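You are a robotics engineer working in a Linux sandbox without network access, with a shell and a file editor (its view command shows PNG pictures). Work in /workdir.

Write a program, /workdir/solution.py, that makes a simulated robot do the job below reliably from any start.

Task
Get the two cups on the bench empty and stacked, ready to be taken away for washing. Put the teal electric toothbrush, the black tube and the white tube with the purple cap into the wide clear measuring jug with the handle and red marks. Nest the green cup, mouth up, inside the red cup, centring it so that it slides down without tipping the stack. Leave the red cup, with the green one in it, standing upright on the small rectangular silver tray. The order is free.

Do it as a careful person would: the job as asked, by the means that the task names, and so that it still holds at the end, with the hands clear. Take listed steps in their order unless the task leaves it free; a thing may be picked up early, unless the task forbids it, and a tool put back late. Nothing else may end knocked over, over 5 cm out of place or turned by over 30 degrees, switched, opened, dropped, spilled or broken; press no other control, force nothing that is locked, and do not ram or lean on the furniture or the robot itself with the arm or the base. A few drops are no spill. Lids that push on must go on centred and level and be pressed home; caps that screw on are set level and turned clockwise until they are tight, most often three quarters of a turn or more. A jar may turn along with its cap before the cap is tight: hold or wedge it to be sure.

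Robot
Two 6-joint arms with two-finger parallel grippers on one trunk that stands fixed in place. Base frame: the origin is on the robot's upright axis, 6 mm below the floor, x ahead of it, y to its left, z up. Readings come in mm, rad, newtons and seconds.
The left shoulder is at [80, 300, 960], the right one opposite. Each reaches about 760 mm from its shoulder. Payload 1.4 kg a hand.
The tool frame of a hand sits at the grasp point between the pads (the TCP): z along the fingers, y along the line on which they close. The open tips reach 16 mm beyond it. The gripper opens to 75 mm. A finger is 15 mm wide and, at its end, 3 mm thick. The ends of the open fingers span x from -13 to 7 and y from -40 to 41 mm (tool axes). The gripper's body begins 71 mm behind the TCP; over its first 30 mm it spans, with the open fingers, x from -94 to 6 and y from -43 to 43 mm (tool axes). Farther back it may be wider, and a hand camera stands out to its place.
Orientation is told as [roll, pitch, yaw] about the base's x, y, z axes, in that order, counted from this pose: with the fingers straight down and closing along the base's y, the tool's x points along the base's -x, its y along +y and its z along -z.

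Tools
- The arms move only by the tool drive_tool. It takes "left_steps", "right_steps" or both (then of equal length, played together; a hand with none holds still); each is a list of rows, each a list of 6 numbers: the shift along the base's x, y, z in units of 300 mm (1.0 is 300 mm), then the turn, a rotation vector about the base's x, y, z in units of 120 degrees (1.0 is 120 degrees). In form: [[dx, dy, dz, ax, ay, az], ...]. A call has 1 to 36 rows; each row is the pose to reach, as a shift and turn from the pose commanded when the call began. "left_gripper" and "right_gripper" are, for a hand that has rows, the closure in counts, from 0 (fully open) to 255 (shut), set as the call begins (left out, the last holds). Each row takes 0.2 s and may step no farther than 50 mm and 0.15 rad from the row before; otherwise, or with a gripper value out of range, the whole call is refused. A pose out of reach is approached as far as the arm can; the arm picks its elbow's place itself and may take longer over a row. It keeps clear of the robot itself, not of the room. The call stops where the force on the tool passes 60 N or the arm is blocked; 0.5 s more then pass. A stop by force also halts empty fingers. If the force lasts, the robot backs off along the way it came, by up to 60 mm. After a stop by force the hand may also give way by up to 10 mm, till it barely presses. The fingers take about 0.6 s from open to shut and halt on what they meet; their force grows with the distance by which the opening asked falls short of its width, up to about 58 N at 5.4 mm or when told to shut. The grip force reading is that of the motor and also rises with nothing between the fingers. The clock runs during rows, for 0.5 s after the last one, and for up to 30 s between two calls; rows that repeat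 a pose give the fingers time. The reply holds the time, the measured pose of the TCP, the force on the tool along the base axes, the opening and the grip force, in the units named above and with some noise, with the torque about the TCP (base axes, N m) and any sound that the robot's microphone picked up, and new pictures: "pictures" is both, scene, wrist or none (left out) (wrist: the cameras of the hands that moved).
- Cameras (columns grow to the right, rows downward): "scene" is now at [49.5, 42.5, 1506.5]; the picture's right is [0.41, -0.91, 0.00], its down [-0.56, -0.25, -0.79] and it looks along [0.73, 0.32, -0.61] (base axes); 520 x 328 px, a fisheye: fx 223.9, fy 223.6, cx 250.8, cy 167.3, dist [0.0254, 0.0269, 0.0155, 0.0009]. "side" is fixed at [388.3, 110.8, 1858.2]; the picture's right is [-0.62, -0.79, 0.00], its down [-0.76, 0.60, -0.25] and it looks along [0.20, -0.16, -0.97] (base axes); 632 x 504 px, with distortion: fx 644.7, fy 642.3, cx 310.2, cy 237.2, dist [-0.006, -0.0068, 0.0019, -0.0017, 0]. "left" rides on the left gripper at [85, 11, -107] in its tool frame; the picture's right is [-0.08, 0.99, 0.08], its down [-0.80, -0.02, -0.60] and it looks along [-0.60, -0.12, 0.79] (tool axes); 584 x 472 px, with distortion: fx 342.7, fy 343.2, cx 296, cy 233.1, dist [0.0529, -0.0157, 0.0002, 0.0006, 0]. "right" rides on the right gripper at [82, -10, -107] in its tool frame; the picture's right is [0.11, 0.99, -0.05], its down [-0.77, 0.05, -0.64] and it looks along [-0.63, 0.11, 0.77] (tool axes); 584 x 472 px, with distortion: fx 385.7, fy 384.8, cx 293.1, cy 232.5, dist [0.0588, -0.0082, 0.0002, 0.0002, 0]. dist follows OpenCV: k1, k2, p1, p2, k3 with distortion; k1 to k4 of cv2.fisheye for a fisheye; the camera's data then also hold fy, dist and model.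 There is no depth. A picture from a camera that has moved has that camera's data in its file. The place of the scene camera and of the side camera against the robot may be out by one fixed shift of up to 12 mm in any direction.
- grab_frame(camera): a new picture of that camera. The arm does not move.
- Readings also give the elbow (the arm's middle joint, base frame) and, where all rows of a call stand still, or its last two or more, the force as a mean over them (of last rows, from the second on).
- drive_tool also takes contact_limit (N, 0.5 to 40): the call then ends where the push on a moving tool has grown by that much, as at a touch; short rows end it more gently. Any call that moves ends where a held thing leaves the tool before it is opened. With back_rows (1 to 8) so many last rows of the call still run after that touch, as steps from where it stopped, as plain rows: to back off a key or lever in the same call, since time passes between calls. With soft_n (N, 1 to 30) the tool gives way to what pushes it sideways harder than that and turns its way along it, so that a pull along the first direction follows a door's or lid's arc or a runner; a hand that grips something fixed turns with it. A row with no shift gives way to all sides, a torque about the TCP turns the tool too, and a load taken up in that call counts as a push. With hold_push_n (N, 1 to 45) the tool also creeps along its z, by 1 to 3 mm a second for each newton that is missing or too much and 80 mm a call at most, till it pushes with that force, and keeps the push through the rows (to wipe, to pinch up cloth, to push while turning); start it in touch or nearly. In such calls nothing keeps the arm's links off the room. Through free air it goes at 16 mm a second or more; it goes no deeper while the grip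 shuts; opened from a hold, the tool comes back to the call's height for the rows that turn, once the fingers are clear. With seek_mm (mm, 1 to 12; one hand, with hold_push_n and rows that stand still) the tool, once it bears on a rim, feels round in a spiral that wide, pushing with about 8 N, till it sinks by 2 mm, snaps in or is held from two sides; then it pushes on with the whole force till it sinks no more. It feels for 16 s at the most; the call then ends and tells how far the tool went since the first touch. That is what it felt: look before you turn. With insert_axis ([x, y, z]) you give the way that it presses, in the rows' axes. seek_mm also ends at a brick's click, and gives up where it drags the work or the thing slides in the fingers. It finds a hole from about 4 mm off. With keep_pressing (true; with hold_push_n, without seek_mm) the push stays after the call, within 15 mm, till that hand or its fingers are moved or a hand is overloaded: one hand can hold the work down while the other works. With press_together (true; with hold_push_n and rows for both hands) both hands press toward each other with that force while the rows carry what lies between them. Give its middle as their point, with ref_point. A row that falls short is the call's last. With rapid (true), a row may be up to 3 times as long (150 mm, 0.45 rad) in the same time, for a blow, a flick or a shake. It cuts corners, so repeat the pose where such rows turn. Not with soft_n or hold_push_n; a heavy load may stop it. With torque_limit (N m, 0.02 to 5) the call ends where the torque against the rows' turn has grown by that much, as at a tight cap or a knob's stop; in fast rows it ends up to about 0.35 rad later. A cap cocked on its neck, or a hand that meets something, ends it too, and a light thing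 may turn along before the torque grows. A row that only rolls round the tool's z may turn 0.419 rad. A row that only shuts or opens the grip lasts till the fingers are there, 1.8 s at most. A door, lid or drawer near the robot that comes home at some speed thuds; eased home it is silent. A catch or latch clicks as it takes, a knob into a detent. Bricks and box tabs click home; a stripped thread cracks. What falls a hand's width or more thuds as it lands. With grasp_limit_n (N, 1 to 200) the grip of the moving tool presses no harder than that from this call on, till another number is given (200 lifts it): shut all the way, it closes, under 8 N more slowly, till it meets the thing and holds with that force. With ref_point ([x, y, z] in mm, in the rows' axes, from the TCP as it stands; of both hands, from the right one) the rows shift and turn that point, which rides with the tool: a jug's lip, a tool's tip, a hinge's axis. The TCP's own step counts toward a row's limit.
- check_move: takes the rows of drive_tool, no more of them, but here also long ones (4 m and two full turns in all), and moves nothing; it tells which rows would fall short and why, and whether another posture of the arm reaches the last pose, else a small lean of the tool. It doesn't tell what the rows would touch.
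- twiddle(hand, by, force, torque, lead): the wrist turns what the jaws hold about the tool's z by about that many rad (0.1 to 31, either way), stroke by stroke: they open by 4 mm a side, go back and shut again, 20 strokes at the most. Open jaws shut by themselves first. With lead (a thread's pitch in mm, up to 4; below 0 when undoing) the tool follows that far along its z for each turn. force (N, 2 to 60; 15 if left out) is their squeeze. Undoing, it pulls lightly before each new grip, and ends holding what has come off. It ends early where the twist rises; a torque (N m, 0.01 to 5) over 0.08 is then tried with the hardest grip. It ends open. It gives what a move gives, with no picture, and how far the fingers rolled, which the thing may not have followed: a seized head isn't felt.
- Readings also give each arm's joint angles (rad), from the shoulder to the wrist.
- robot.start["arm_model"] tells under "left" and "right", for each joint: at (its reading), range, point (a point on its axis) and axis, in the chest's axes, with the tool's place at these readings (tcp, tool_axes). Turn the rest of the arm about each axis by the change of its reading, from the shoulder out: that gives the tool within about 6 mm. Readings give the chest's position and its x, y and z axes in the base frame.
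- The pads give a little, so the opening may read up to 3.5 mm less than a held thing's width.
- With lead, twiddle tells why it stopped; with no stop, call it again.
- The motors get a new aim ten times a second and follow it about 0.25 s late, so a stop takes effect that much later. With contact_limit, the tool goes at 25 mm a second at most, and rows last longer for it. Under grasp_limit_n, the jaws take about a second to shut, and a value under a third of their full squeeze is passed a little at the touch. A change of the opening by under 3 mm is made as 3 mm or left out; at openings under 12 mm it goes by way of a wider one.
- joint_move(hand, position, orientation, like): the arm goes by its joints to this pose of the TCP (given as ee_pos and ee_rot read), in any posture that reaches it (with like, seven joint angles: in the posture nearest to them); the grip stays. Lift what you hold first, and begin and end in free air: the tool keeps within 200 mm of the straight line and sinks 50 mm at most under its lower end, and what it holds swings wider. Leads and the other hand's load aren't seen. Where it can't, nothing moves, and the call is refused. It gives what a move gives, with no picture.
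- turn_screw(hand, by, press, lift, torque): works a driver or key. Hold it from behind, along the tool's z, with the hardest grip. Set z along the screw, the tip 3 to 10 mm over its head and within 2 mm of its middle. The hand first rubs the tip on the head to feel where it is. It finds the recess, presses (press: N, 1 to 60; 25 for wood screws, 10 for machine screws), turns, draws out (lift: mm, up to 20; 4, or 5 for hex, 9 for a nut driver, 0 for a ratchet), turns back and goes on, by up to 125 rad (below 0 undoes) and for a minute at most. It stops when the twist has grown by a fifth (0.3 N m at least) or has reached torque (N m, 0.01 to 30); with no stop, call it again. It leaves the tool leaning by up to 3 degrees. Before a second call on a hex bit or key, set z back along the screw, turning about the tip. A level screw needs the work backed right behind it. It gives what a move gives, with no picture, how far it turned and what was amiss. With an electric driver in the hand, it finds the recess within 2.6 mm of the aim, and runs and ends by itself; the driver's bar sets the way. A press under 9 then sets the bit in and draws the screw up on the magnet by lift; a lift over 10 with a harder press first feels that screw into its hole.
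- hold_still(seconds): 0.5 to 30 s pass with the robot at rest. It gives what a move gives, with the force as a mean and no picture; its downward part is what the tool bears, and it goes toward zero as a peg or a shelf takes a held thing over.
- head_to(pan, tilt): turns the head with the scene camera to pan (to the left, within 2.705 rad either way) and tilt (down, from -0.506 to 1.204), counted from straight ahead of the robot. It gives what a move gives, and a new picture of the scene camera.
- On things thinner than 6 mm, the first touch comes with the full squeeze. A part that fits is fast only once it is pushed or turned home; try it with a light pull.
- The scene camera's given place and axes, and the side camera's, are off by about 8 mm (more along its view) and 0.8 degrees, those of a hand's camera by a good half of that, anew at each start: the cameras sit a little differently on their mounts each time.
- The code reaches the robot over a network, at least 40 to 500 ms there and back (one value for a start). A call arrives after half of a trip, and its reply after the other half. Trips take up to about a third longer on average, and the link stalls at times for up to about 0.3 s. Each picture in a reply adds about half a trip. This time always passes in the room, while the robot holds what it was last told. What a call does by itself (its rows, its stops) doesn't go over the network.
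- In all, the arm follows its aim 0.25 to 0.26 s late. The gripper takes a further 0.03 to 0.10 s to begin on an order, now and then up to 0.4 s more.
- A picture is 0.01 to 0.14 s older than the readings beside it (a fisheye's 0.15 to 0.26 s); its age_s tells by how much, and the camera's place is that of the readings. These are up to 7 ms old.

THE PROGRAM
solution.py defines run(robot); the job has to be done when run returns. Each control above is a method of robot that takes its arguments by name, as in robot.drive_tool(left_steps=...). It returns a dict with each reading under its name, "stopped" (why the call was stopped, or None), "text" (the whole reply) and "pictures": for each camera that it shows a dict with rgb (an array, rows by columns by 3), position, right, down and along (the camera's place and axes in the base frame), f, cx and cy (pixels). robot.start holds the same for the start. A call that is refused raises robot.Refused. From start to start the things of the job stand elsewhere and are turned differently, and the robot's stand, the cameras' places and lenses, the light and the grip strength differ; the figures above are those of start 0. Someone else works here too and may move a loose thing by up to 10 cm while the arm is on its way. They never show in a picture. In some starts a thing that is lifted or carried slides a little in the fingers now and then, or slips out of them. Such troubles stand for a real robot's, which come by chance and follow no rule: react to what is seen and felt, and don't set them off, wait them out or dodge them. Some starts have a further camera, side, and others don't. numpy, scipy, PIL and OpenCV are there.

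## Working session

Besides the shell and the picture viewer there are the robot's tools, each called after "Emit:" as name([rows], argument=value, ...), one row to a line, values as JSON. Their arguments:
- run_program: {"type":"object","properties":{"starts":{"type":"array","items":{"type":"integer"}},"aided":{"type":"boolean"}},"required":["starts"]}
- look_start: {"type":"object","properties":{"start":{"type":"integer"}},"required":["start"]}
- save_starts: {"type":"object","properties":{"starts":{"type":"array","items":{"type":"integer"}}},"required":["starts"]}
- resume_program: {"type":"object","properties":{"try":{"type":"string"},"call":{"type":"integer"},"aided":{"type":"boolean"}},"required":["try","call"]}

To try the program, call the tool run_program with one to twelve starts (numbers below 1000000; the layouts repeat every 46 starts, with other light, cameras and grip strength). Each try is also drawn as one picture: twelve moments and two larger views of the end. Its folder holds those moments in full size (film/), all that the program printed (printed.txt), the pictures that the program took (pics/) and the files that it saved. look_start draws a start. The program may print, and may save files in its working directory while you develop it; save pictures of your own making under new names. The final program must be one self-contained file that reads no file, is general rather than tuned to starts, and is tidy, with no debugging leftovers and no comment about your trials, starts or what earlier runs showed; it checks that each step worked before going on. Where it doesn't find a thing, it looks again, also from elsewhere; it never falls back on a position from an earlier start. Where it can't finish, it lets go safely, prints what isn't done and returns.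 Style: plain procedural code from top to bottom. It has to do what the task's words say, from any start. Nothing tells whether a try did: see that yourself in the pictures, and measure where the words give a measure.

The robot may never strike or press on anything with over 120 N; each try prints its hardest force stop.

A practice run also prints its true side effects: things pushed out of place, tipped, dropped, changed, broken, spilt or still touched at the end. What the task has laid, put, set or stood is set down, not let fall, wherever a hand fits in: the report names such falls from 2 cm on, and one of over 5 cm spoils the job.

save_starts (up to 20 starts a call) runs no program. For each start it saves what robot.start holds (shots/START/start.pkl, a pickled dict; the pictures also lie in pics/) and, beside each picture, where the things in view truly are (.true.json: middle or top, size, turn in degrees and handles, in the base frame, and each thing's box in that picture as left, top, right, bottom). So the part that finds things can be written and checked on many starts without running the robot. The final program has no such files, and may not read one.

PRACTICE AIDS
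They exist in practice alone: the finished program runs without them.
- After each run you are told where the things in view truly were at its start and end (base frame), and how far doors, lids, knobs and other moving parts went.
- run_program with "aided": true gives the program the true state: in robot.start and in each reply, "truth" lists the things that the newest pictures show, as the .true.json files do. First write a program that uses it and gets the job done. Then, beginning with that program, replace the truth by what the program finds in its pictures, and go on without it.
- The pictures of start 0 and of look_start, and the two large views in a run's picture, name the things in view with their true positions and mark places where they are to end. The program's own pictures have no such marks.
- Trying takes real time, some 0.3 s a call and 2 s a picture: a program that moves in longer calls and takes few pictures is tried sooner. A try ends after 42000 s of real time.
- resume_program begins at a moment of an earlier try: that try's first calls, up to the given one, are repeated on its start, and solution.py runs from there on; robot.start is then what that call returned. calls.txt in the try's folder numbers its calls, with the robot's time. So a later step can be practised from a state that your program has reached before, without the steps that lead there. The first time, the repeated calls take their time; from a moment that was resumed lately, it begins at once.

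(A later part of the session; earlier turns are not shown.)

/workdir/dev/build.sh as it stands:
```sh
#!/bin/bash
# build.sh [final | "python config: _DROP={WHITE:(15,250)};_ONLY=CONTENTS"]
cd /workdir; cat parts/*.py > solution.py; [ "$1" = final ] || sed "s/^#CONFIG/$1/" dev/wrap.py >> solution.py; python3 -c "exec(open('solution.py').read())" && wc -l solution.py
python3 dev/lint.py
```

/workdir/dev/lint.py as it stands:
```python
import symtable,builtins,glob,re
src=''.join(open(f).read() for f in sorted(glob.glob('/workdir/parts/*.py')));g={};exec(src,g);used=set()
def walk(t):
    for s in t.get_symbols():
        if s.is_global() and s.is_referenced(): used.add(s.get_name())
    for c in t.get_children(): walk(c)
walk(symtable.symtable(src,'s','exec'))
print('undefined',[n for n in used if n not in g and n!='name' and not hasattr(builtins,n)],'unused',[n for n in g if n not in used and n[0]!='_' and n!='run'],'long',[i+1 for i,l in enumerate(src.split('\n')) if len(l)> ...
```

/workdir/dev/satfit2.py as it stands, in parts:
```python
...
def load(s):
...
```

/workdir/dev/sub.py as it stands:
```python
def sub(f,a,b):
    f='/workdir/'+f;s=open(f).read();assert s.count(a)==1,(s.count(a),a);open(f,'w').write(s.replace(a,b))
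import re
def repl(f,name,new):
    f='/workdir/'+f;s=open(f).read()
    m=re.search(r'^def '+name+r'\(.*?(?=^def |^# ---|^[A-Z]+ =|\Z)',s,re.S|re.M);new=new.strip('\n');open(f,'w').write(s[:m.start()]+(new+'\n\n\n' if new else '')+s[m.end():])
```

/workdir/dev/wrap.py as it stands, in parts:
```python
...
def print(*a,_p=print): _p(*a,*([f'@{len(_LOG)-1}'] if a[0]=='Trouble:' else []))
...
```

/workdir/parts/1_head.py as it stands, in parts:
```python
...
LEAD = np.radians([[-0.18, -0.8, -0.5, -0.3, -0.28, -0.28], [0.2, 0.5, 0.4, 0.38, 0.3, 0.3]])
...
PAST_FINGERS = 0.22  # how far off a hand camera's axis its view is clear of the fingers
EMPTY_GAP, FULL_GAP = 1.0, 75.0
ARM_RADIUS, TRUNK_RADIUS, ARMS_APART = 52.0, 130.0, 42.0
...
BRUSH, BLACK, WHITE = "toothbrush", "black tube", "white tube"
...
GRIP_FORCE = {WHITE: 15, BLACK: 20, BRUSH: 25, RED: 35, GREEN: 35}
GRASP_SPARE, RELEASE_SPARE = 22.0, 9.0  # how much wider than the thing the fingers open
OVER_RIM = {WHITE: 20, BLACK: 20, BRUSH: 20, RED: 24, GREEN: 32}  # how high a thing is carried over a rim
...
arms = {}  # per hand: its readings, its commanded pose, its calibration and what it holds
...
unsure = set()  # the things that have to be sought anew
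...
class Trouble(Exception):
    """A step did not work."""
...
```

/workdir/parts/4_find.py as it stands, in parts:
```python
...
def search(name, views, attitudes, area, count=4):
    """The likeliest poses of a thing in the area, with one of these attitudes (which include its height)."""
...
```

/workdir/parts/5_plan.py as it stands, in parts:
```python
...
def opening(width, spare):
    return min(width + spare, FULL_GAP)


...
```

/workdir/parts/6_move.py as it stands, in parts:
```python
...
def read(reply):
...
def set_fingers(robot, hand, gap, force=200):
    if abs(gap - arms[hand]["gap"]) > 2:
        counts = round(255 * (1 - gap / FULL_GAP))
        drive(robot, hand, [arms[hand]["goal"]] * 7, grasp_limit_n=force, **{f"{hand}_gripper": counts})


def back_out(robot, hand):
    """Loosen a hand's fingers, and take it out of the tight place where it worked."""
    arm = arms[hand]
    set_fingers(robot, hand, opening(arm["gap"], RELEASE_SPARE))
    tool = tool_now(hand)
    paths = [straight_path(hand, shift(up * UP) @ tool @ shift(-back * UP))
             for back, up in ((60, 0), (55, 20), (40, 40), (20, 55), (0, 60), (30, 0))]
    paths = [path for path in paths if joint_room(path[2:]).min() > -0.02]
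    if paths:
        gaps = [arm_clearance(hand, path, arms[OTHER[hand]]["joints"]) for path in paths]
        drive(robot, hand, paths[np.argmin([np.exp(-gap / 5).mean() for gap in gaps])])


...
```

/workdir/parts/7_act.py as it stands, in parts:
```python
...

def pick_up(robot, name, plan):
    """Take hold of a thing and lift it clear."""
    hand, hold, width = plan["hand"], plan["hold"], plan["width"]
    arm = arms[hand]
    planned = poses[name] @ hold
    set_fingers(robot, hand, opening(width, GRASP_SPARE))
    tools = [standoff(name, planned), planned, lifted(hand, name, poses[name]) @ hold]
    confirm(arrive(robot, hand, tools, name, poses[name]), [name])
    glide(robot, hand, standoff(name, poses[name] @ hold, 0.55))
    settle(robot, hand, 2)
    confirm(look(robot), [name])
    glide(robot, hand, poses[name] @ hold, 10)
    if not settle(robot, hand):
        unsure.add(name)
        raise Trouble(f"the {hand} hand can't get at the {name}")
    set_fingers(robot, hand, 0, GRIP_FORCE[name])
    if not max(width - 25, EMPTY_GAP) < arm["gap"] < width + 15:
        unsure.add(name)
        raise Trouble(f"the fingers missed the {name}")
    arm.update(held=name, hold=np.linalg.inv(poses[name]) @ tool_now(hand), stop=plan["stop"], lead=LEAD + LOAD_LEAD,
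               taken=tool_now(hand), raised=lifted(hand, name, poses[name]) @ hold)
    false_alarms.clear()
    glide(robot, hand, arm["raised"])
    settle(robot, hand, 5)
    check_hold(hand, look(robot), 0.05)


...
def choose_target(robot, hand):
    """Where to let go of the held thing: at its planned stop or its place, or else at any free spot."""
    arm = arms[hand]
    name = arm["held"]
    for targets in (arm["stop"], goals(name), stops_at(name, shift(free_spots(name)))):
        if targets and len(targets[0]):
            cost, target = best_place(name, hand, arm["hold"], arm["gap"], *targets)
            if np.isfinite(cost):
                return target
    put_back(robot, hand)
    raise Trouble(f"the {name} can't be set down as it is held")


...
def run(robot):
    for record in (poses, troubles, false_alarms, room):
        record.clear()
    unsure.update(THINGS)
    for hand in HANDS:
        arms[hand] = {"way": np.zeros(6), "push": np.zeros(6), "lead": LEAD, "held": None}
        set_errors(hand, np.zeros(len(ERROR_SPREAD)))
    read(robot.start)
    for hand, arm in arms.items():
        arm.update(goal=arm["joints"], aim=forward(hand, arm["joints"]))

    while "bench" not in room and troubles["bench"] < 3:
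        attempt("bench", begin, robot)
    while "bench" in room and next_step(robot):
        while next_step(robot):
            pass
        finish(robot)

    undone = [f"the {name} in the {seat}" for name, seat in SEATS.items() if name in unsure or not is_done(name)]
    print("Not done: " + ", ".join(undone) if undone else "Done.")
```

```bash
cd /workdir && cat > dev/wgrip.py <<'EOF'
"""white-tube grips: planned hold, true yaw mismatch, gap and force on closing and their extremes while held"""
import pickle,glob,sys,numpy as np
from scipy.spatial.transform import Rotation as R
name=sys.argv[1]
for p in sorted(sum([glob.glob(f'runs/{a}*/log.pkl') for a in sys.argv[2:]],[])):
    L=pickle.load(open(p,'rb'));T={};cur=None
    if len(L[0])!=3: continue
    for i,(m,kw,r) in enumerate(L):
        old=dict(T);T.update({t['name']:t for t in r.get('truth') or []})
        if m!='drive_tool' or name not in old: continue
        for h in('left','right'):
            g=kw.get(h+'_gripper')
            if cur and cur['h']==h and g is not None:
                print(p.split('/')[1][:3],p.split('/')[1][9:],cur['s'],f"gap {cur['g'][0]} min {min(cur['g'])} F {cur['f'][0]} max {max(cur['f'])}");cur=None
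            P=np.array(r[h+'_ee_pos']);t=old[name]
            if g==255 and np.hypot(*(P-t['centre'])[:2])<28:
                M=R.from_euler('xyz',r[h+'_ee_rot']).as_matrix();a=np.degrees(np.arctan2(M[1,1],M[0,1]))
                cur=dict(h=h,g=[],f=[],s=f"@{i} lim {kw['grasp_limit_n']} z {P[2]-t['foot_top_z'][0]:.0f} ang {(a-t['yaw']+45)%180-45:.0f} turn {T[name]['yaw']-t['yaw']:.0f} tilt {T[name]['tilt']}")
        if cur: cur['g'].append(r[cur['h']+'_finger_gap']);cur['f'].append(r[cur['h']+'_grip_force'])
EOF
timeout 560 python3 dev/wgrip.py 'hair gel tube' 033 034 036 037
```

```text
033 30 @67 lim 15 z 120 ang -1 turn 0 tilt 0 gap 46.2 min 46.2 F 12.9 max 13.7
033 34 @71 lim 15 z 116 ang 5 turn 0 tilt 0 gap 44.2 min 44.2 F 12.3 max 12.4
033 35 @69 lim 15 z 59 ang 90 turn 0 tilt 0 gap 21.1 min 21.1 F 11.8 max 12.7
033 35 @125 lim 15 z 108 ang 1 turn 0 tilt 0 gap 41.1 min 41.1 F 11.9 max 12.0
033 46 @72 lim 15 z 119 ang 3 turn 0 tilt 0 gap 43.6 min 43.6 F 11.4 max 11.7
033 47 @71 lim 15 z 72 ang 79 turn 1 tilt 1 gap 24.2 min 24.2 F 12.8 max 13.1
033 47 @121 lim 15 z 114 ang -12 turn 0 tilt 0 gap 43.5 min 43.5 F 11.7 max 12.1
033 48 @70 lim 15 z 118 ang 1 turn 0 tilt 1 gap 44.3 min 44.3 F 11.4 max 12.5
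033 49 @68 lim 15 z 104 ang 1 turn 0 tilt 1 gap 45.5 min 45.5 F 10.4 max 10.6
033 50 @68 lim 15 z 111 ang 1 turn 0 tilt 0 gap 43.5 min 43.5 F 9.3 max 10.0
033 56 @70 lim 15 z 115 ang 0 turn 0 tilt 1 gap 44.4 min 44.4 F 11.5 max 12.5
033 58 @70 lim 15 z 98 ang -3 turn 0 tilt 0 gap 41.8 min 41.8 F 11.9 max 12.8
034 51 @74 lim 15 z 131 ang -0 turn 0 tilt 1 gap 45.1 min 44.9 F 11.8 max 12.0
034 52 @70 lim 15 z 114 ang -0 turn 0 tilt 1 gap 43.7 min 43.7 F 10.0 max 10.6
034 53 @69 lim 15 z 120 ang 1 turn -1 tilt 0 gap 44.9 min 44.5 F 12.0 max 12.6
034 54 @70 lim 15 z 79 ang 93 turn 1 tilt 0 gap 14.5 min 14.5 F 9.9 max 10.0
034 54 @125 lim 15 z 107 ang 3 turn 0 tilt 0 gap 43.8 min 42.9 F 11.2 max 13.5
034 55 @69 lim 15 z 89 ang 94 turn 0 tilt 1 gap 21.2 min 21.2 F 12.4 max 12.7
034 55 @116 lim 15 z 125 ang 2 turn 0 tilt 0 gap 44.8 min 44.8 F 9.1 max 9.9
034 57 @70 lim 15 z 115 ang 6 turn 0 tilt 0 gap 46.0 min 46.0 F 13.5 max 14.0
034 59 @69 lim 15 z 106 ang 4 turn 0 tilt 0 gap 44.8 min 44.6 F 14.0 max 14.3
034 60 @70 lim 15 z 117 ang 0 turn 0 tilt 1 gap 44.2 min 44.0 F 9.3 max 9.7
034 61 @70 lim 15 z 72 ang 91 turn 0 tilt 0 gap 22.3 min 10.5 F 10.7 max 16.0
034 61 @100 lim 15 z 70 ang 91 turn 0 tilt 1 gap 22.1 min 9.0 F 12.7 max 17.5
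034 61 @131 lim 15 z 70 ang 91 turn 0 tilt 0 gap 22.5 min 20.4 F 12.9 max 12.9
034 61 @179 lim 15 z 76 ang 90 turn 0 tilt 0 gap 22.3 min 22.3 F 12.8 max 13.0
034 61 @227 lim 15 z 78 ang 91 turn 1 tilt 0 gap 21.8 min 21.6 F 11.9 max 12.3
034 61 @276 lim 15 z 76 ang 91 turn -1 tilt 0 gap 22.9 min 22.9 F 12.0 max 12.4
034 61 @326 lim 15 z 72 ang 90 turn -1 tilt 0 gap 23.9 min 23.9 F 14.4 max 14.7
034 61 @375 lim 15 z 76 ang 92 turn 0 tilt 0 gap 22.5 min 22.5 F 13.4 max 13.9
034 61 @424 lim 15 z 77 ang 91 turn 0 tilt 0 gap 22.3 min 22.3 F 11.5 max 11.9
034 61 @473 lim 15 z 74 ang 90 turn 0 tilt 1 gap 23.3 min 23.3 F 12.5 max 13.4
034 61 @518 lim 15 z 75 ang 91 turn 0 tilt 0 gap 22.9 min 22.9 F 10.0 max 10.4
034 61 @571 lim 15 z 77 ang 90 turn 0 tilt 0 gap 22.3 min 22.3 F 11.8 max 12.3
034 61 @618 lim 15 z 76 ang 91 turn 0 tilt 0 gap 22.5 min 22.5 F 12.2 max 12.4
034 61 @668 lim 15 z 76 ang 92 turn 0 tilt 0 gap 23.1 min 23.1 F 12.6 max 13.3
034 61 @717 lim 15 z 74 ang 90 turn 1 tilt 0 gap 23.1 min 23.1 F 11.7 max 12.3
034 61 @764 lim 15 z 75 ang 92 turn 1 tilt 1 gap 23.1 min 23.1 F 12.7 max 12.7
034 62 @69 lim 15 z 119 ang -3 turn 0 tilt 0 gap 44.2 min 42.5 F 13.3 max 13.3
034 62 @116 lim 15 z 112 ang -1 turn 0 tilt 1 gap 42.2 min 42.2 F 11.4 max 11.9
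034 63 @71 lim 15 z 80 ang 90 turn 0 tilt 0 gap 22.0 min 22.0 F 10.1 max 10.8
034 63 @120 lim 15 z 116 ang -1 turn 0 tilt 1 gap 44.1 min 43.8 F 9.8 max 9.8
034 64 @69 lim 15 z 124 ang -9 turn 0 tilt 1 gap 45.9 min 45.7 F 12.3 max 13.0
036 59 @68 lim 15 z 107 ang 3 turn 0 tilt 0 gap 45.4 min 45.4 F 9.7 max 9.8
036 61 @70 lim 15 z 105 ang 82 turn -2 tilt 2 gap 16.2 min 15.5 F 9.8 max 14.2
036 61 @119 lim 15 z 111 ang -10 turn 0 tilt 1 gap 44.1 min 44.1 F 11.2 max 12.0
036 64 @72 lim 15 z 125 ang -9 turn 0 tilt 0 gap 46.1 min 46.1 F 11.9 max 12.3
036 65 @70 lim 15 z 107 ang -3 turn 0 tilt 1 gap 44.4 min 44.4 F 9.8 max 10.8
036 66 @72 lim 15 z 79 ang 89 turn 0 tilt 0 gap 22.6 min 22.6 F 13.2 max 13.7
036 66 @118 lim 15 z 114 ang 1 turn 0 tilt 0 gap 45.6 min 45.6 F 9.5 max 9.6
036 67 @68 lim 15 z 113 ang 3 turn 0 tilt 0 gap 43.9 min 43.9 F 9.6 max 9.8
036 68 @74 lim 15 z 128 ang -1 turn 0 tilt 0 gap 38.9 min 38.9 F 10.1 max 10.6
036 69 @71 lim 15 z 120 ang -8 turn 0 tilt 0 gap 44.5 min 44.5 F 11.5 max 12.1
036 70 @69 lim 15 z 115 ang -8 turn 0 tilt 0 gap 42.2 min 42.2 F 10.3 max 10.4
036 71 @69 lim 15 z 116 ang 6 turn -1 tilt 1 gap 42.6 min 42.4 F 10.2 max 10.2
037 116 @68 lim 15 z 112 ang -9 turn 0 tilt 1 gap 40.6 min 39.1 F 10.7 max 11.6
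037 64 @92 lim 15 z 126 ang -1 turn 0 tilt 0 gap 46.3 min 46.3 F 13.6 max 14.0
037 72 @71 lim 15 z 117 ang 9 turn 0 tilt 0 gap 42.0 min 42.0 F 11.3 max 11.3
037 73 @71 lim 15 z 114 ang 1 turn 0 tilt 0 gap 40.2 min 40.2 F 10.9 max 11.3
037 74 @69 lim 15 z 123 ang -3 turn 0 tilt 0 gap 34.4 min 31.3 F 11.0 max 11.0
037 75 @69 lim 15 z 129 ang 4 turn 1 tilt 0 gap 34.4 min 34.3 F 10.1 max 10.1
037 76 @71 lim 15 z 123 ang -1 turn 0 tilt 0 gap 44.8 min 44.8 F 12.0 max 12.6
037 77 @68 lim 15 z 107 ang 0 turn 0 tilt 1 gap 42.9 min 42.9 F 11.3 max 12.3
037 78 @72 lim 15 z 117 ang 3 turn 0 tilt 1 gap 42.8 min 42.8 F 10.7 max 10.7
037 79 @70 lim 15 z 129 ang -5 turn 0 tilt 1 gap 41.2 min 41.2 F 10.9 max 11.9
037 80 @73 lim 15 z 116 ang 6 turn 0 tilt 0 gap 41.6 min 41.6 F 9.9 max 10.5
037 81 @69 lim 15 z 63 ang 91 turn 0 tilt 0 gap 21.5 min 21.5 F 13.2 max 13.2
037 81 @118 lim 15 z 106 ang 3 turn 0 tilt 0 gap 44.8 min 44.8 F 12.1 max 12.1
```

```bash
cd /workdir && cat dev/raw.py dev/zoom.py; python3 dev/raw.py 037_start74 65 66 72 73
```

```text
"""raw.py RUN call...: raw pictures"""
import pickle,sys,numpy as np,cv2
L=pickle.load(open(f'/workdir/runs/{sys.argv[1]}/log.pkl','rb'));ims=[]
for c in map(int,sys.argv[2:]):
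    for cam,p in L[c][2]['pictures'].items():
        im=cv2.imdecode(p['rgb'],1)[...,::-1].copy();im=cv2.resize(im,(584,472));cv2.putText(im,f'{c} {cam}',(5,20),0,.7,(0,255,255),2);ims.append(im)
        print(c,cam,np.round(p['position']),np.round(p['along'],2))
n=min(3,len(ims));ims+=[ims[0]*0]*(-len(ims)%n)
cv2.imwrite('/tmp/a.png',np.vstack([np.hstack(ims[i:i+n]) for i in range(0,len(ims),n)]))
"""zoom.py NAME RUN:call ...: close-ups of a thing's fit (cyan) and truth (yellow)"""
exec(open('/workdir/dev/off.py').read())
name=[n for n in THINGS if n.startswith(sys.argv[1])][0];ims=[]
for a in sys.argv[2:]:
    run,c=a.split(':');f=[f for f in load_fits(run) if f['call']==int(c) and f['name']==name][-1];V=enter(f);poses[name]=f['pose']
    if len(V)>6: V=sorted(V,key=lambda v:-shown_length(name,[v])/distance(v['pose'],f['pose']))[:3]
    for v in V:
        im=draw(v,{name:f['pose']},2,middle(name),height(name)*1.35);cv2.putText(im,f"{a} {v['call']} {v['hand']}",(5,20),0,.6,(0,255,255),2);ims.append(cv2.resize(im,(380,380),interpolation=cv2.INTER_AREA))
cv2.imwrite('/tmp/a.png',mont(ims,4))
65 left [ 219.  -54. 1120.] [ 0.88 -0.23 -0.42]
66 right [ 410. -270.  991.] [ 0.74  0.62 -0.24]
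72 left [ 219.  -54. 1120.] [ 0.88 -0.23 -0.42]
73 right [ 430. -257.  994.] [ 0.74  0.63 -0.23]
```

View /tmp/a.png

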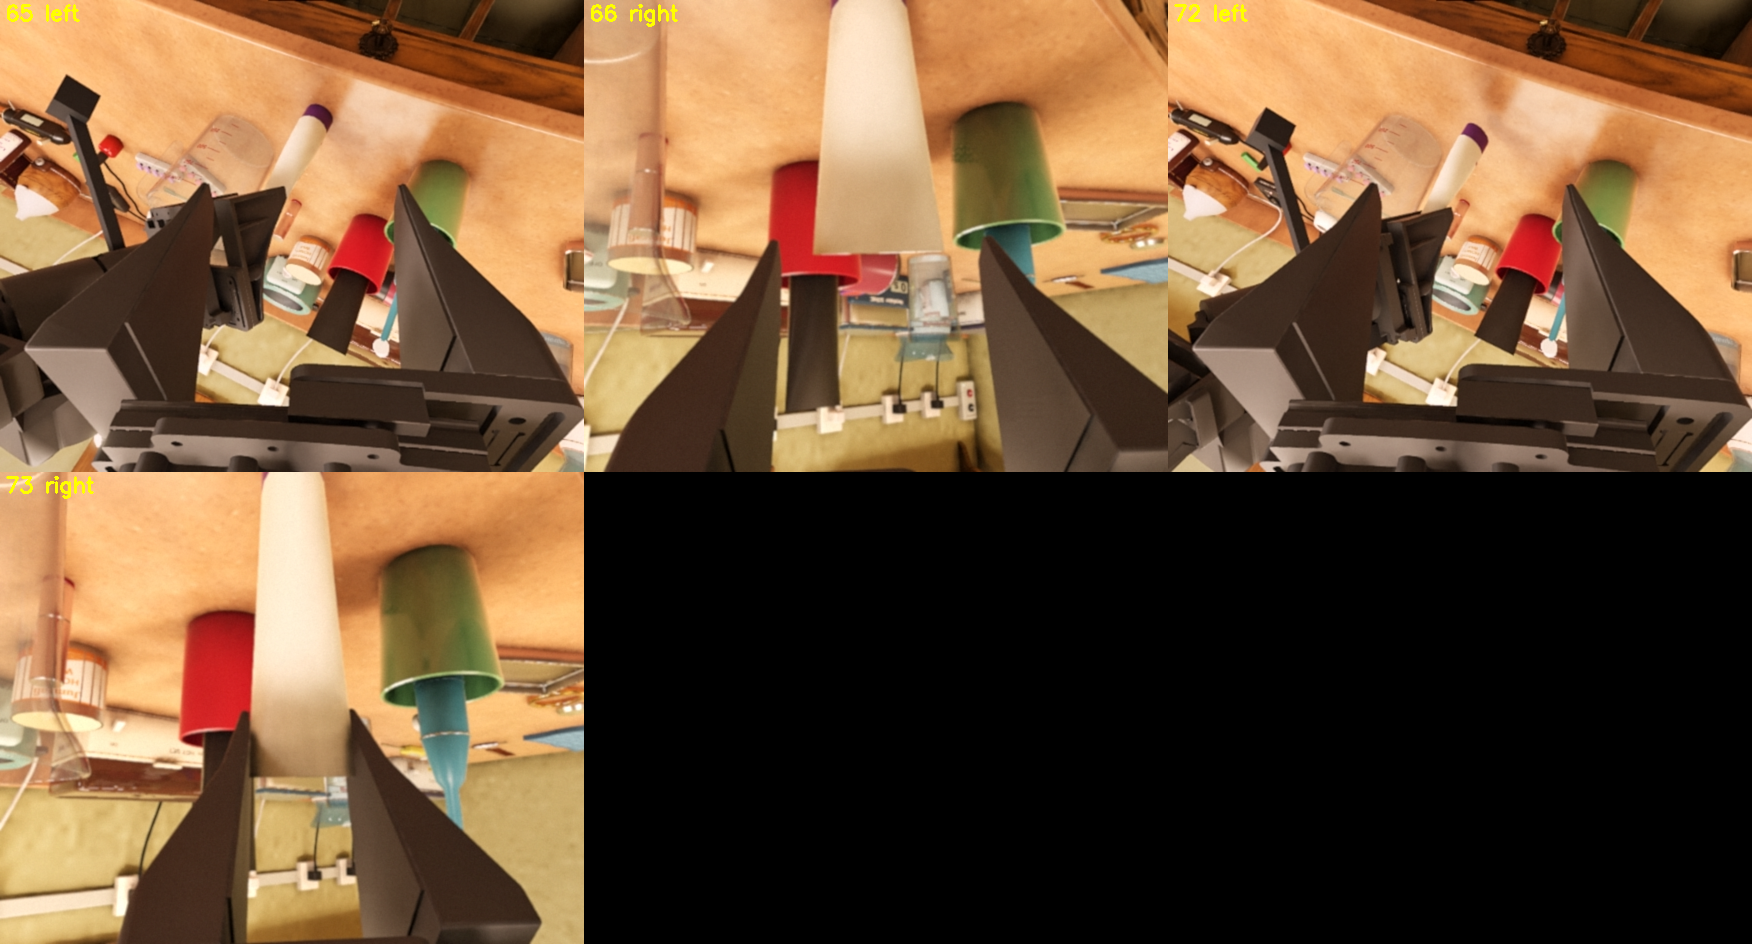

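```bash
cd /workdir && ls runs/037_start74 | head; grep -l -i "broken" runs/*/*.txt runs/*/*.json 2>/dev/null | head; ls runs | cut -c1-3 | uniq -c | tr '\n' ' '; timeout 500 python3 dev/wgrip.py 'hair gel tube' 007 008 009 01 02 030 2>&1 | awk '{print $1,$2,$3,"lim",$5,"z",$7,"ang",$9,"gap",$15,$17,"F",$19,$21}' | awk '!($9<45 && $12>42)' | head -70
```

```text
calls.txt
film
film.png
log.pkl
pics
printed.txt
solution.py
trace.txt
      1 003       4 004      12 005       1 006       1 007       1 008       1 009       3 010       2 011       2 012       4 013       2 014       2 015       8 016       1 017       1 018       6 019      12 020       1 021       1 022       1 023       1 024       1 025       1 026       1 027       1 028       8 029      10 030       1 031       4 032      10 033      12 034       1 035      10 036      12 037 009 0 @62 lim 15 z 127 ang 101 gap 7.8 7.8 F 14.2 14.4
014 1 @67 lim 15 z 111 ang 77 gap 11.1 10.8 F 12.6 12.7
015 1 @66 lim 15 z 116 ang 79 gap 10.3 10.0 F 13.0 13.0
016 17 @64 lim 15 z 116 ang 90 gap 9.9 9.9 F 9.8 9.9
016 20 @67 lim 15 z 116 ang 98 gap 9.2 5.7 F 16.0 18.6
016 5 @64 lim 15 z 124 ang -10 gap 42.0 40.6 F 10.6 13.0
016 8 @66 lim 15 z 106 ang 92 gap 10.4 10.3 F 12.9 13.1
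019 10 @103 lim 15 z 129 ang 88 gap 7.2 7.2 F 26.6 26.6
019 11 @64 lim 15 z 120 ang 91 gap 6.5 6.5 F 14.7 15.1
019 14 @68 lim 15 z 117 ang 0 gap 41.8 41.8 F 10.9 11.1
019 9 @64 lim 15 z 123 ang 89 gap 9.9 9.9 F 10.0 10.0
020 10 @100 lim 15 z 128 ang 88 gap 6.8 6.8 F 32.8 32.8
020 11 @63 lim 15 z 118 ang 92 gap 6.8 6.5 F 16.3 16.4
020 14 @66 lim 15 z 115 ang 1 gap 41.8 41.8 F 11.2 11.5
020 15 @68 lim 15 z 108 ang 92 gap 10.8 10.4 F 13.4 14.1
020 16 @91 lim 15 z 111 ang 90 gap 11.1 8.9 F 8.5 17.2
020 18 @65 lim 15 z 114 ang -10 gap 41.6 41.6 F 10.0 10.1
020 9 @68 lim 15 z 122 ang 90 gap 10.3 10.3 F 16.7 16.8
029 11 @67 lim 15 z 117 ang 6 gap 38.7 38.7 F 9.4 9.9
029 24 @66 lim 15 z 113 ang -8 gap 41.2 41.2 F 12.4 12.4
030 29 @64 lim 15 z 132 ang 2 gap 41.9 41.9 F 9.5 9.9
030 31 @69 lim 15 z 110 ang -0 gap 39.2 39.2 F 11.6 11.9
030 35 @65 lim 15 z 61 ang 89 gap 22.1 22.1 F 9.7 10.1
030 35 @118 lim 15 z 106 ang -0 gap 40.9 40.9 F 10.8 11.4
```

```bash
cd /workdir && python3 - <<'EOF'
import pickle,numpy as np
for s in (74,75):
    L=pickle.load(open(f'/workdir/runs/037_start{s}/log.pkl','rb'))
    for i in (68,69,70,71):
        n,kw,r=L[i]
        if i==69 and s==74: print(r['text'][:900]); print({k:v for k,v in kw.items() if 'steps' not in k})
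        print(i,[t for t in r.get('truth') or [] if t['name']=='hair gel tube'] if i<70 else '',r['right_finger_gap'],r['right_grip_force'],r['right_ee_pos'],r['right_ee_rot'])
EOF
sed -n 66,72p runs/037_start74/calls.txt | cut -c1-150
cat > solution.py <<'EOF'
def run(robot):
    def go(dz=0, n=7, **k):
        r = robot.drive_tool(right_steps=[[0, 0, dz / 300, 0, 0, 0]] * n, **k)
        return f"{r['right_finger_gap']}/{r['right_grip_force']}"
    c = lambda gap: round(255 * (1 - gap / 75))
    print("limit", [(f, go(n=20, right_gripper=255, grasp_limit_n=f), go(), go(right_gripper=c(69), grasp_limit_n=200)) for f in (3, 5, 7)])
EOF
```

```text
68 [{'name': 'hair gel tube', 'centre': [527.0, -172.0, 888.0], 'size': [49.0, 35.0, 125.0], 'yaw': 129.0, 'tilt': 0, 'foot_top_z': [825.0, 950.0]}] 69.1 0.1 [524.1, -170.6, 947.3] [0.056, -0.74, 0.596]
t: 281.9
left_ee_pos: [335.6, -87.4, 1059.4]
left_ee_rot: [-0.44, -0.312, 0.189]
left_ft_force: [-0.2, 0.9, -2.0]
left_mean force: [0.16, 0.91, -2.19]
left_moment: [0.0, -0.02, -0.08]
left_finger_gap: 75.0
left_grip_force: 0.1
left_joint angles: [0.89, 0.447, 0.0, 1.035, 1.127, 1.614, 0.995]
left_elbow: [144.1, 195.9, 1198.0]
right_ee_pos: [526.0, -170.1, 947.6]
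right_ee_rot: [0.054, -0.738, 0.599]
right_ft_force: [-6.6, -1.6, 0.1]
right_mean force: [-3.15, -0.67, -0.17]
right_moment: [0.02, -0.06, 0.05]
right_finger_gap: 34.4
right_grip_force: 11.0
right_joint angles: [0.19, 0.384, 0.0, 1.614, 0.464, 1.248, -0.316]
right_elbow: [177.0, -278.0, 1205.0]
right joints allow a turn about the tool's z of: [2.443, -1.745]
chest position: [0.0, 0.1, 960.2]
chest axes: [[1.0, 0.0, 0.0], [0.0, 1.0, 0.0], [0.0, 0.0, 1.0]]
head pan, tilt: [0.194, 0.506]
{'grasp_limit_n': 15, 'right_gripper': 255}
69 [{'name': 'hair gel tube', 'centre': [528.0, -173.0, 888.0], 'size': [49.0, 35.0, 125.0], 'yaw': 129.0, 'tilt': 0, 'foot_top_z': [825.0, 951.0]}] 34.4 11.0 [526.0, -170.1, 947.6] [0.054, -0.738, 0.599]
70  32.5 8.7 [527.1, -170.9, 975.7] [0.045, -0.752, 0.604]
71  32.5 9.0 [526.5, -170.6, 974.2] [0.047, -0.749, 0.604]
68 [{'name': 'hair gel tube', 'centre': [485.0, 64.0, 890.0], 'size': [49.0, 35.0, 125.0], 'yaw': 120.0, 'tilt': 0, 'foot_top_z': [827.0, 952.0]}] 69.0 0.0 [480.6, 70.1, 956.4] [0.051, -0.942, 0.545]
69 [{'name': 'hair gel tube', 'centre': [485.0, 64.0, 890.0], 'size': [49.0, 35.0, 125.0], 'yaw': 121.0, 'tilt': 0, 'foot_top_z': [827.0, 952.0]}] 34.4 10.1 [480.6, 70.2, 956.3] [0.051, -0.942, 0.545]
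70  34.3 9.4 [481.9, 71.5, 990.0] [0.054, -0.955, 0.543]
71  34.3 9.2 [479.9, 71.2, 987.9] [0.047, -0.942, 0.55]
66 272.3 s grab_frame
67 276.0 s drive_tool
68 277.5 s drive_tool
69 281.9 s drive_tool
70 284.4 s drive_tool
71 285.9 s drive_tool
72 286.3 s grab_frame
```

Emit:
resume_program(try="037_start74", call=68)

```text
start 74: the program ran to its end; ended at 311 s after 9 calls; force stops 0; side effects: the hand isn't clear of hair gel tube; picture: runs/038_start74/film.png
truly, at the start (base frame, mm): electric toothbrush middle [562.0, -22.0, 934.0], turned 105.0 degrees; measuring jug middle [618.0, -298.0, 898.0], turned -81.0 degrees; face wash tube middle [715.0, -74.0, 925.0], turned 82.0 degrees; hair gel tube middle [527.0, -172.0, 888.0], turned 129.0 degrees; rinse mug middle [562.0, -23.0, 868.0], turned 105.0 degrees; red cup middle [715.0, -74.0, 873.0], turned 82.0 degrees; jewellery tray middle [601.0, 209.0, 833.0], turned 118.0 degrees; gold bangle middle [612.0, 360.0, 830.0], turned 88.0 degrees; silver locket middle [615.0, 440.0, 831.0], turned 88.0 degrees; polish drawer middle [627.0, 357.0, 703.0], slid to 0.0 (shut 0.0, open 240.0); wide middle drawer middle [606.0, -145.0, 722.0], slid to 0.0 (shut 0.0, open 240.0); lipstick cap middle [727.0, -206.0, 877.0], turned -117.0 degrees; lipstick middle [727.0, -206.0, 859.0], turned -117.0 degrees; red nail tips middle [739.0, -385.0, 839.0], turned -139.0 degrees; toothbrush head middle [569.0, -21.0, 1030.0], turned to 0.0 degrees (shut 0.0, open 360.0); brush drawer middle [627.0, 357.0, 553.0], slid to 0.0 (shut 0.0, open 240.0)
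truly, at the end (base frame, mm): electric toothbrush middle [562.0, -22.0, 934.0], turned 105.0 degrees; measuring jug middle [618.0, -298.0, 898.0], turned -81.0 degrees; face wash tube middle [715.0, -74.0, 925.0], turned 82.0 degrees; hair gel tube middle [527.0, -173.0, 888.0], turned 129.0 degrees; rinse mug middle [562.0, -23.0, 868.0], turned 105.0 degrees; red cup middle [715.0, -74.0, 873.0], turned 82.0 degrees; jewellery tray middle [601.0, 209.0, 833.0], turned 118.0 degrees; toothbrush head middle [569.0, -21.0, 1030.0], turned to 0.0 degrees (shut 0.0, open 360.0); lipstick cap middle [727.0, -206.0, 877.0], turned -117.0 degrees; lipstick middle [727.0, -206.0, 859.0], turned -117.0 degrees; wide middle drawer middle [606.0, -145.0, 722.0], slid to 0.0 (shut 0.0, open 240.0); red nail tips middle [739.0, -385.0, 839.0], turned -139.0 degrees; wax tin middle [853.0, -166.0, 858.0], turned -70.0 degrees; hair dryer middle [865.0, 30.0, 861.0], turned -92.0 degrees; plum nail tips middle [768.0, -487.0, 839.0], turned -92.0 degrees; wax heat dial middle [947.0, -214.0, 865.0], turned to 0.0 degrees (shut 0.0, open 140.0)
truly, parts that move: polish drawer slides from 0 (shut) to 240 (open) mm: 0 at the start, 0 to 0 on the way, 0 at the end; wide middle drawer slides from 0 (shut) to 240 (open) mm: 0 at the start, 0 to 0 on the way, 0 at the end; toothbrush head turns from 0 (shut) to 360 (open) degrees: 0 at the start, 0 to 0 on the way, 0 at the end; brush drawer slides from 0 (shut) to 240 (open) mm: 0 at the start, 0 to 0 on the way, 0 at the end; wax heat dial turns from 0 (shut) to 140 (open) degrees: 0 at the start, 0 to 0 on the way, 0 at the end
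limit [(3, '41.5/4.9', '41.5/4.5', '69.4/0.0'), (5, '40.3/6.1', '40.3/6.1', '69.4/0.0'), (7, '40.6/4.2', '40.6/5.4', '69.4/0.1')]
```

```bash
cd /workdir && python3 - <<'EOF'
import glob,re
rows=[]
for p in sorted(glob.glob('runs/029*/trace.txt')+glob.glob('runs/03[0-7]*/trace.txt')):
    lines=open(p).read().split('\n');cur=None
    for l in lines:
        if 'plan_move' in l:
            cur=dict(n=l.split('======== ')[1][:5],w=float(re.search(r'width (\d+)',l)[1]),cost=float(re.search(r'cost (\S+)',l)[1]))
        if cur and 'set_fingers' in l and ' 0 -> ' in l: cur['g']=float(l.split('-> ')[1].split()[0]);cur['F']=float(l.split()[-1])
        if cur and 'check_hold' in l and 'g' in cur:
            m=re.search(r'hold \[(.*)\] h(\S+) p(\d+)',l)
            if cur['w']>40: rows.append((cur['n'],round(float(m[1].split()[2])),int(m[3]),cur['g'],cur['F'],p[5:8]+'_'+p[14:].split('/')[0],m[2]))
            cur=None
import itertools
for k,g in itertools.groupby(sorted(rows),key=lambda r:r[:3]):
    print(k,' '.join(f'{r[3]:.0f}/{r[4]:.0f}' for r in g))
EOF
```

```text
('black', 152, 94) 54/16
('black', 153, 90) 55/16
('black', 154, 90) 54/16
('black', 154, 95) 55/16
('black', 155, 65) 55/18
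('black', 155, 75) 55/17
('black', 155, 80) 55/16 55/17
('black', 155, 86) 55/16
('black', 156, 70) 55/18
('black', 156, 90) 55/16
('black', 170, 98) 57/17
('black', 172, 84) 56/16
('black', 173, 80) 56/16 56/20 56/20
('black', 173, 81) 56/16
('black', 173, 82) 56/17
('black', 173, 85) 56/17
('black', 174, 75) 56/18
('black', 174, 80) 56/16 56/16 56/17 57/16 57/17 57/17 57/17 57/16 57/16
('black', 174, 85) 56/17 56/15 56/16
('black', 174, 95) 56/16
('black', 175, 75) 56/20 57/16
('black', 175, 80) 56/16 56/16 56/16 56/16 56/17 57/16 57/18
('black', 175, 85) 54/16 56/17 56/17 56/16 57/16 57/16 57/17 57/17 57/16 57/17
('black', 175, 90) 57/16
('black', 175, 92) 57/19
('black', 175, 95) 57/17 57/16
('black', 176, 95) 56/19
('black', 177, 80) 56/17 56/16 56/17
('black', 177, 100) 56/17
('black', 180, 81) 56/16
('white', 109, 45) 44/11
('white', 110, 56) 42/11
('white', 110, 57) 44/12
('white', 111, 75) 44/13
('white', 113, 45) 45/12
('white', 114, 40) 41/11
('white', 114, 47) 43/10
('white', 114, 50) 43/11
('white', 115, 40) 42/12
('white', 115, 45) 42/12 43/11 46/12 46/13
('white', 115, 50) 44/10
('white', 115, 55) 46/10
('white', 116, 40) 41/12 44/11 45/12
('white', 116, 45) 44/11 46/13 46/12
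('white', 116, 50) 39/12 45/9
('white', 116, 55) 39/10 44/11
('white', 117, 40) 34/11 42/10
('white', 117, 45) 41/11 43/11 44/12 44/10
('white', 117, 50) 34/10 44/12 46/14
('white', 117, 55) 43/12 46/12
('white', 117, 60) 43/12
('white', 118, 44) 46/10
('white', 118, 45) 41/12 42/10 44/9 44/12 44/11 44/12 45/12 45/10
('white', 118, 46) 45/14
('white', 118, 50) 39/9 44/11 46/10
('white', 118, 55) 44/9
('white', 118, 60) 40/11
('white', 119, 40) 44/12
('white', 119, 45) 41/11 43/11 44/10 45/12
('white', 119, 50) 44/11 46/14
('white', 119, 55) 42/11
('white', 120, 51) 42/10
('white', 120, 56) 44/10
```

```bash
cd /workdir && cat > solution.py <<'EOF'
def run(robot):
    def go(dz=0, n=7, **k):
        r = robot.drive_tool(right_steps=[[0, 0, dz / 300, 0, 0, 0]] * n, **k)
        return f"{r['right_finger_gap']}/{r['right_grip_force']}" + (f" z{r['right_ee_pos'][2]}" if dz else "")
    c = lambda gap: round(255 * (1 - gap / 75))
    for dz in (-14, 10, 4):
        print(go(dz), [go(n=12, right_gripper=255, grasp_limit_n=f) for f in (7, 10, 15, 7)], go(right_gripper=c(69), grasp_limit_n=200))
EOF
```

```text
(no output)
```

Emit:
resume_program(try="037_start74", call=68)

```text
start 74: the program ran to its end; ended at 339 s after 18 calls; force stops 0; side effects: hair gel tube broken; the hand isn't clear of hair gel tube; picture: runs/039_start74/film.png
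truly, at the start (base frame, mm): electric toothbrush middle [562.0, -22.0, 934.0], turned 105.0 degrees; measuring jug middle [618.0, -298.0, 898.0], turned -81.0 degrees; face wash tube middle [715.0, -74.0, 925.0], turned 82.0 degrees; hair gel tube middle [527.0, -172.0, 888.0], turned 129.0 degrees; rinse mug middle [562.0, -23.0, 868.0], turned 105.0 degrees; red cup middle [715.0, -74.0, 873.0], turned 82.0 degrees; jewellery tray middle [601.0, 209.0, 833.0], turned 118.0 degrees; gold bangle middle [612.0, 360.0, 830.0], turned 88.0 degrees; silver locket middle [615.0, 440.0, 831.0], turned 88.0 degrees; polish drawer middle [627.0, 357.0, 703.0], slid to 0.0 (shut 0.0, open 240.0); wide middle drawer middle [606.0, -145.0, 722.0], slid to 0.0 (shut 0.0, open 240.0); lipstick cap middle [727.0, -206.0, 877.0], turned -117.0 degrees; lipstick middle [727.0, -206.0, 859.0], turned -117.0 degrees; red nail tips middle [739.0, -385.0, 839.0], turned -139.0 degrees; toothbrush head middle [569.0, -21.0, 1030.0], turned to 0.0 degrees (shut 0.0, open 360.0); brush drawer middle [627.0, 357.0, 553.0], slid to 0.0 (shut 0.0, open 240.0)
truly, at the end (base frame, mm): electric toothbrush middle [562.0, -22.0, 934.0], turned 105.0 degrees; measuring jug middle [618.0, -298.0, 898.0], turned -81.0 degrees; face wash tube middle [715.0, -74.0, 925.0], turned 82.0 degrees; hair gel tube middle [527.0, -173.0, 888.0], turned 129.0 degrees; rinse mug middle [562.0, -23.0, 868.0], turned 105.0 degrees; red cup middle [715.0, -74.0, 873.0], turned 82.0 degrees; jewellery tray middle [601.0, 209.0, 833.0], turned 118.0 degrees; toothbrush head middle [569.0, -21.0, 1030.0], turned to 0.0 degrees (shut 0.0, open 360.0); lipstick cap middle [727.0, -206.0, 877.0], turned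 -117.0 degrees; lipstick middle [727.0, -206.0, 859.0], turned -117.0 degrees; wide middle drawer middle [606.0, -145.0, 722.0], slid to 0.0 (shut 0.0, open 240.0); red nail tips middle [739.0, -385.0, 839.0], turned -139.0 degrees; wax tin middle [853.0, -166.0, 858.0], turned -70.0 degrees; hair dryer middle [865.0, 30.0, 861.0], turned -92.0 degrees; plum nail tips middle [768.0, -487.0, 839.0], turned -92.0 degrees; wax heat dial middle [947.0, -214.0, 865.0], turned to 0.0 degrees (shut 0.0, open 140.0)
truly, parts that move: polish drawer slides from 0 (shut) to 240 (open) mm: 0 at the start, 0 to 0 on the way, 0 at the end; wide middle drawer slides from 0 (shut) to 240 (open) mm: 0 at the start, 0 to 0 on the way, 0 at the end; toothbrush head turns from 0 (shut) to 360 (open) degrees: 0 at the start, 0 to 0 on the way, 0 at the end; brush drawer slides from 0 (shut) to 240 (open) mm: 0 at the start, 0 to 0 on the way, 0 at the end; wax heat dial turns from 0 (shut) to 140 (open) degrees: 0 at the start, 0 to 0 on the way, 0 at the end
69.1/0.1 z938.4 ['40.3/4.9', '39.1/6.1', '29.8/10.2', '29.4/7.7'] 69.4/0.0
69.4/0.0 z937.0 ['28.5/6.9', '28.5/6.9', '27.6/11.9', '28.2/8.0'] 69.1/0.0
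69.1/0.0 z942.6 ['29.1/4.6', '27.6/10.6', '27.6/10.6', '27.6/10.5'] 69.1/0.0
```

```bash
cd /workdir && cat > /tmp/e.py <<'EOF'
import sys; sys.path.insert(0,'dev')
from sub import *
sub('parts/1_head.py','''GRASP_SPARE, RELEASE_SPARE =''','''GENTLE_FORCE, MOST_GIVE = 7, 5.5  # the first grip on the soft white tube, and how far a firmer one may squeeze it
GRASP_SPARE, RELEASE_SPARE =''')
sub('parts/6_move.py','''[arms[hand]["goal"]] * 7, grasp_limit_n''','''[arms[hand]["goal"]] * 11, grasp_limit_n''')
sub('parts/6_move.py','''    set_fingers(robot, hand, opening(arm["gap"], RELEASE_SPARE))
''','''    set_fingers(robot, hand, opening(arm["gap"] + arm["give"], RELEASE_SPARE))
    arm["give"] = 0
''')
sub('parts/7_act.py','''def pick_up(robot, name, plan):
''','''def grasp(robot, hand, name, width):
    """Close the fingers on a thing of this width. The more the white tube gives, the less hard it is held."""
    arm, force = arms[hand], GRIP_FORCE[name]
    if name == WHITE:
        set_fingers(robot, hand, 0, GENTLE_FORCE)
        force = float(np.clip(GENTLE_FORCE * MOST_GIVE / max(width - arm["gap"], 1), GENTLE_FORCE, force))
    set_fingers(robot, hand, 0, force)
    if not max(width - 25, EMPTY_GAP) < arm["gap"] < width + 15:
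        unsure.add(name)
        raise Trouble(f"the fingers missed the {name}")
    arm["give"] = np.clip(width - PAD_GIVE - arm["gap"], 0, MOST_GIVE)


def pick_up(robot, name, plan):
''')
sub('parts/7_act.py','''    set_fingers(robot, hand, 0, GRIP_FORCE[name])
    if not max(width - 25, EMPTY_GAP) < arm["gap"] < width + 15:
        unsure.add(name)
        raise Trouble(f"the fingers missed the {name}")
    arm.update(''','''    grasp(robot, hand, name, width)
    arm.update(''')
sub('parts/7_act.py','''arm["hold"], arm["gap"], *targets)''','''arm["hold"], arm["gap"] + arm["give"], *targets)''')
sub('parts/7_act.py','''"lead": LEAD, "held": None}''','''"lead": LEAD, "held": None, "give": 0}''')
sub('parts/1_head.py','''EMPTY_GAP, FULL_GAP = 1.0, 75.0''','''EMPTY_GAP, FULL_GAP, PAD_GIVE = 1.0, 75.0, 3.0''')
EOF
python3 /tmp/e.py; dev/build.sh "_ONLY=[WHITE]"
```

```text
1774 solution.py
undefined [] unused ['build_edges'] long []
```

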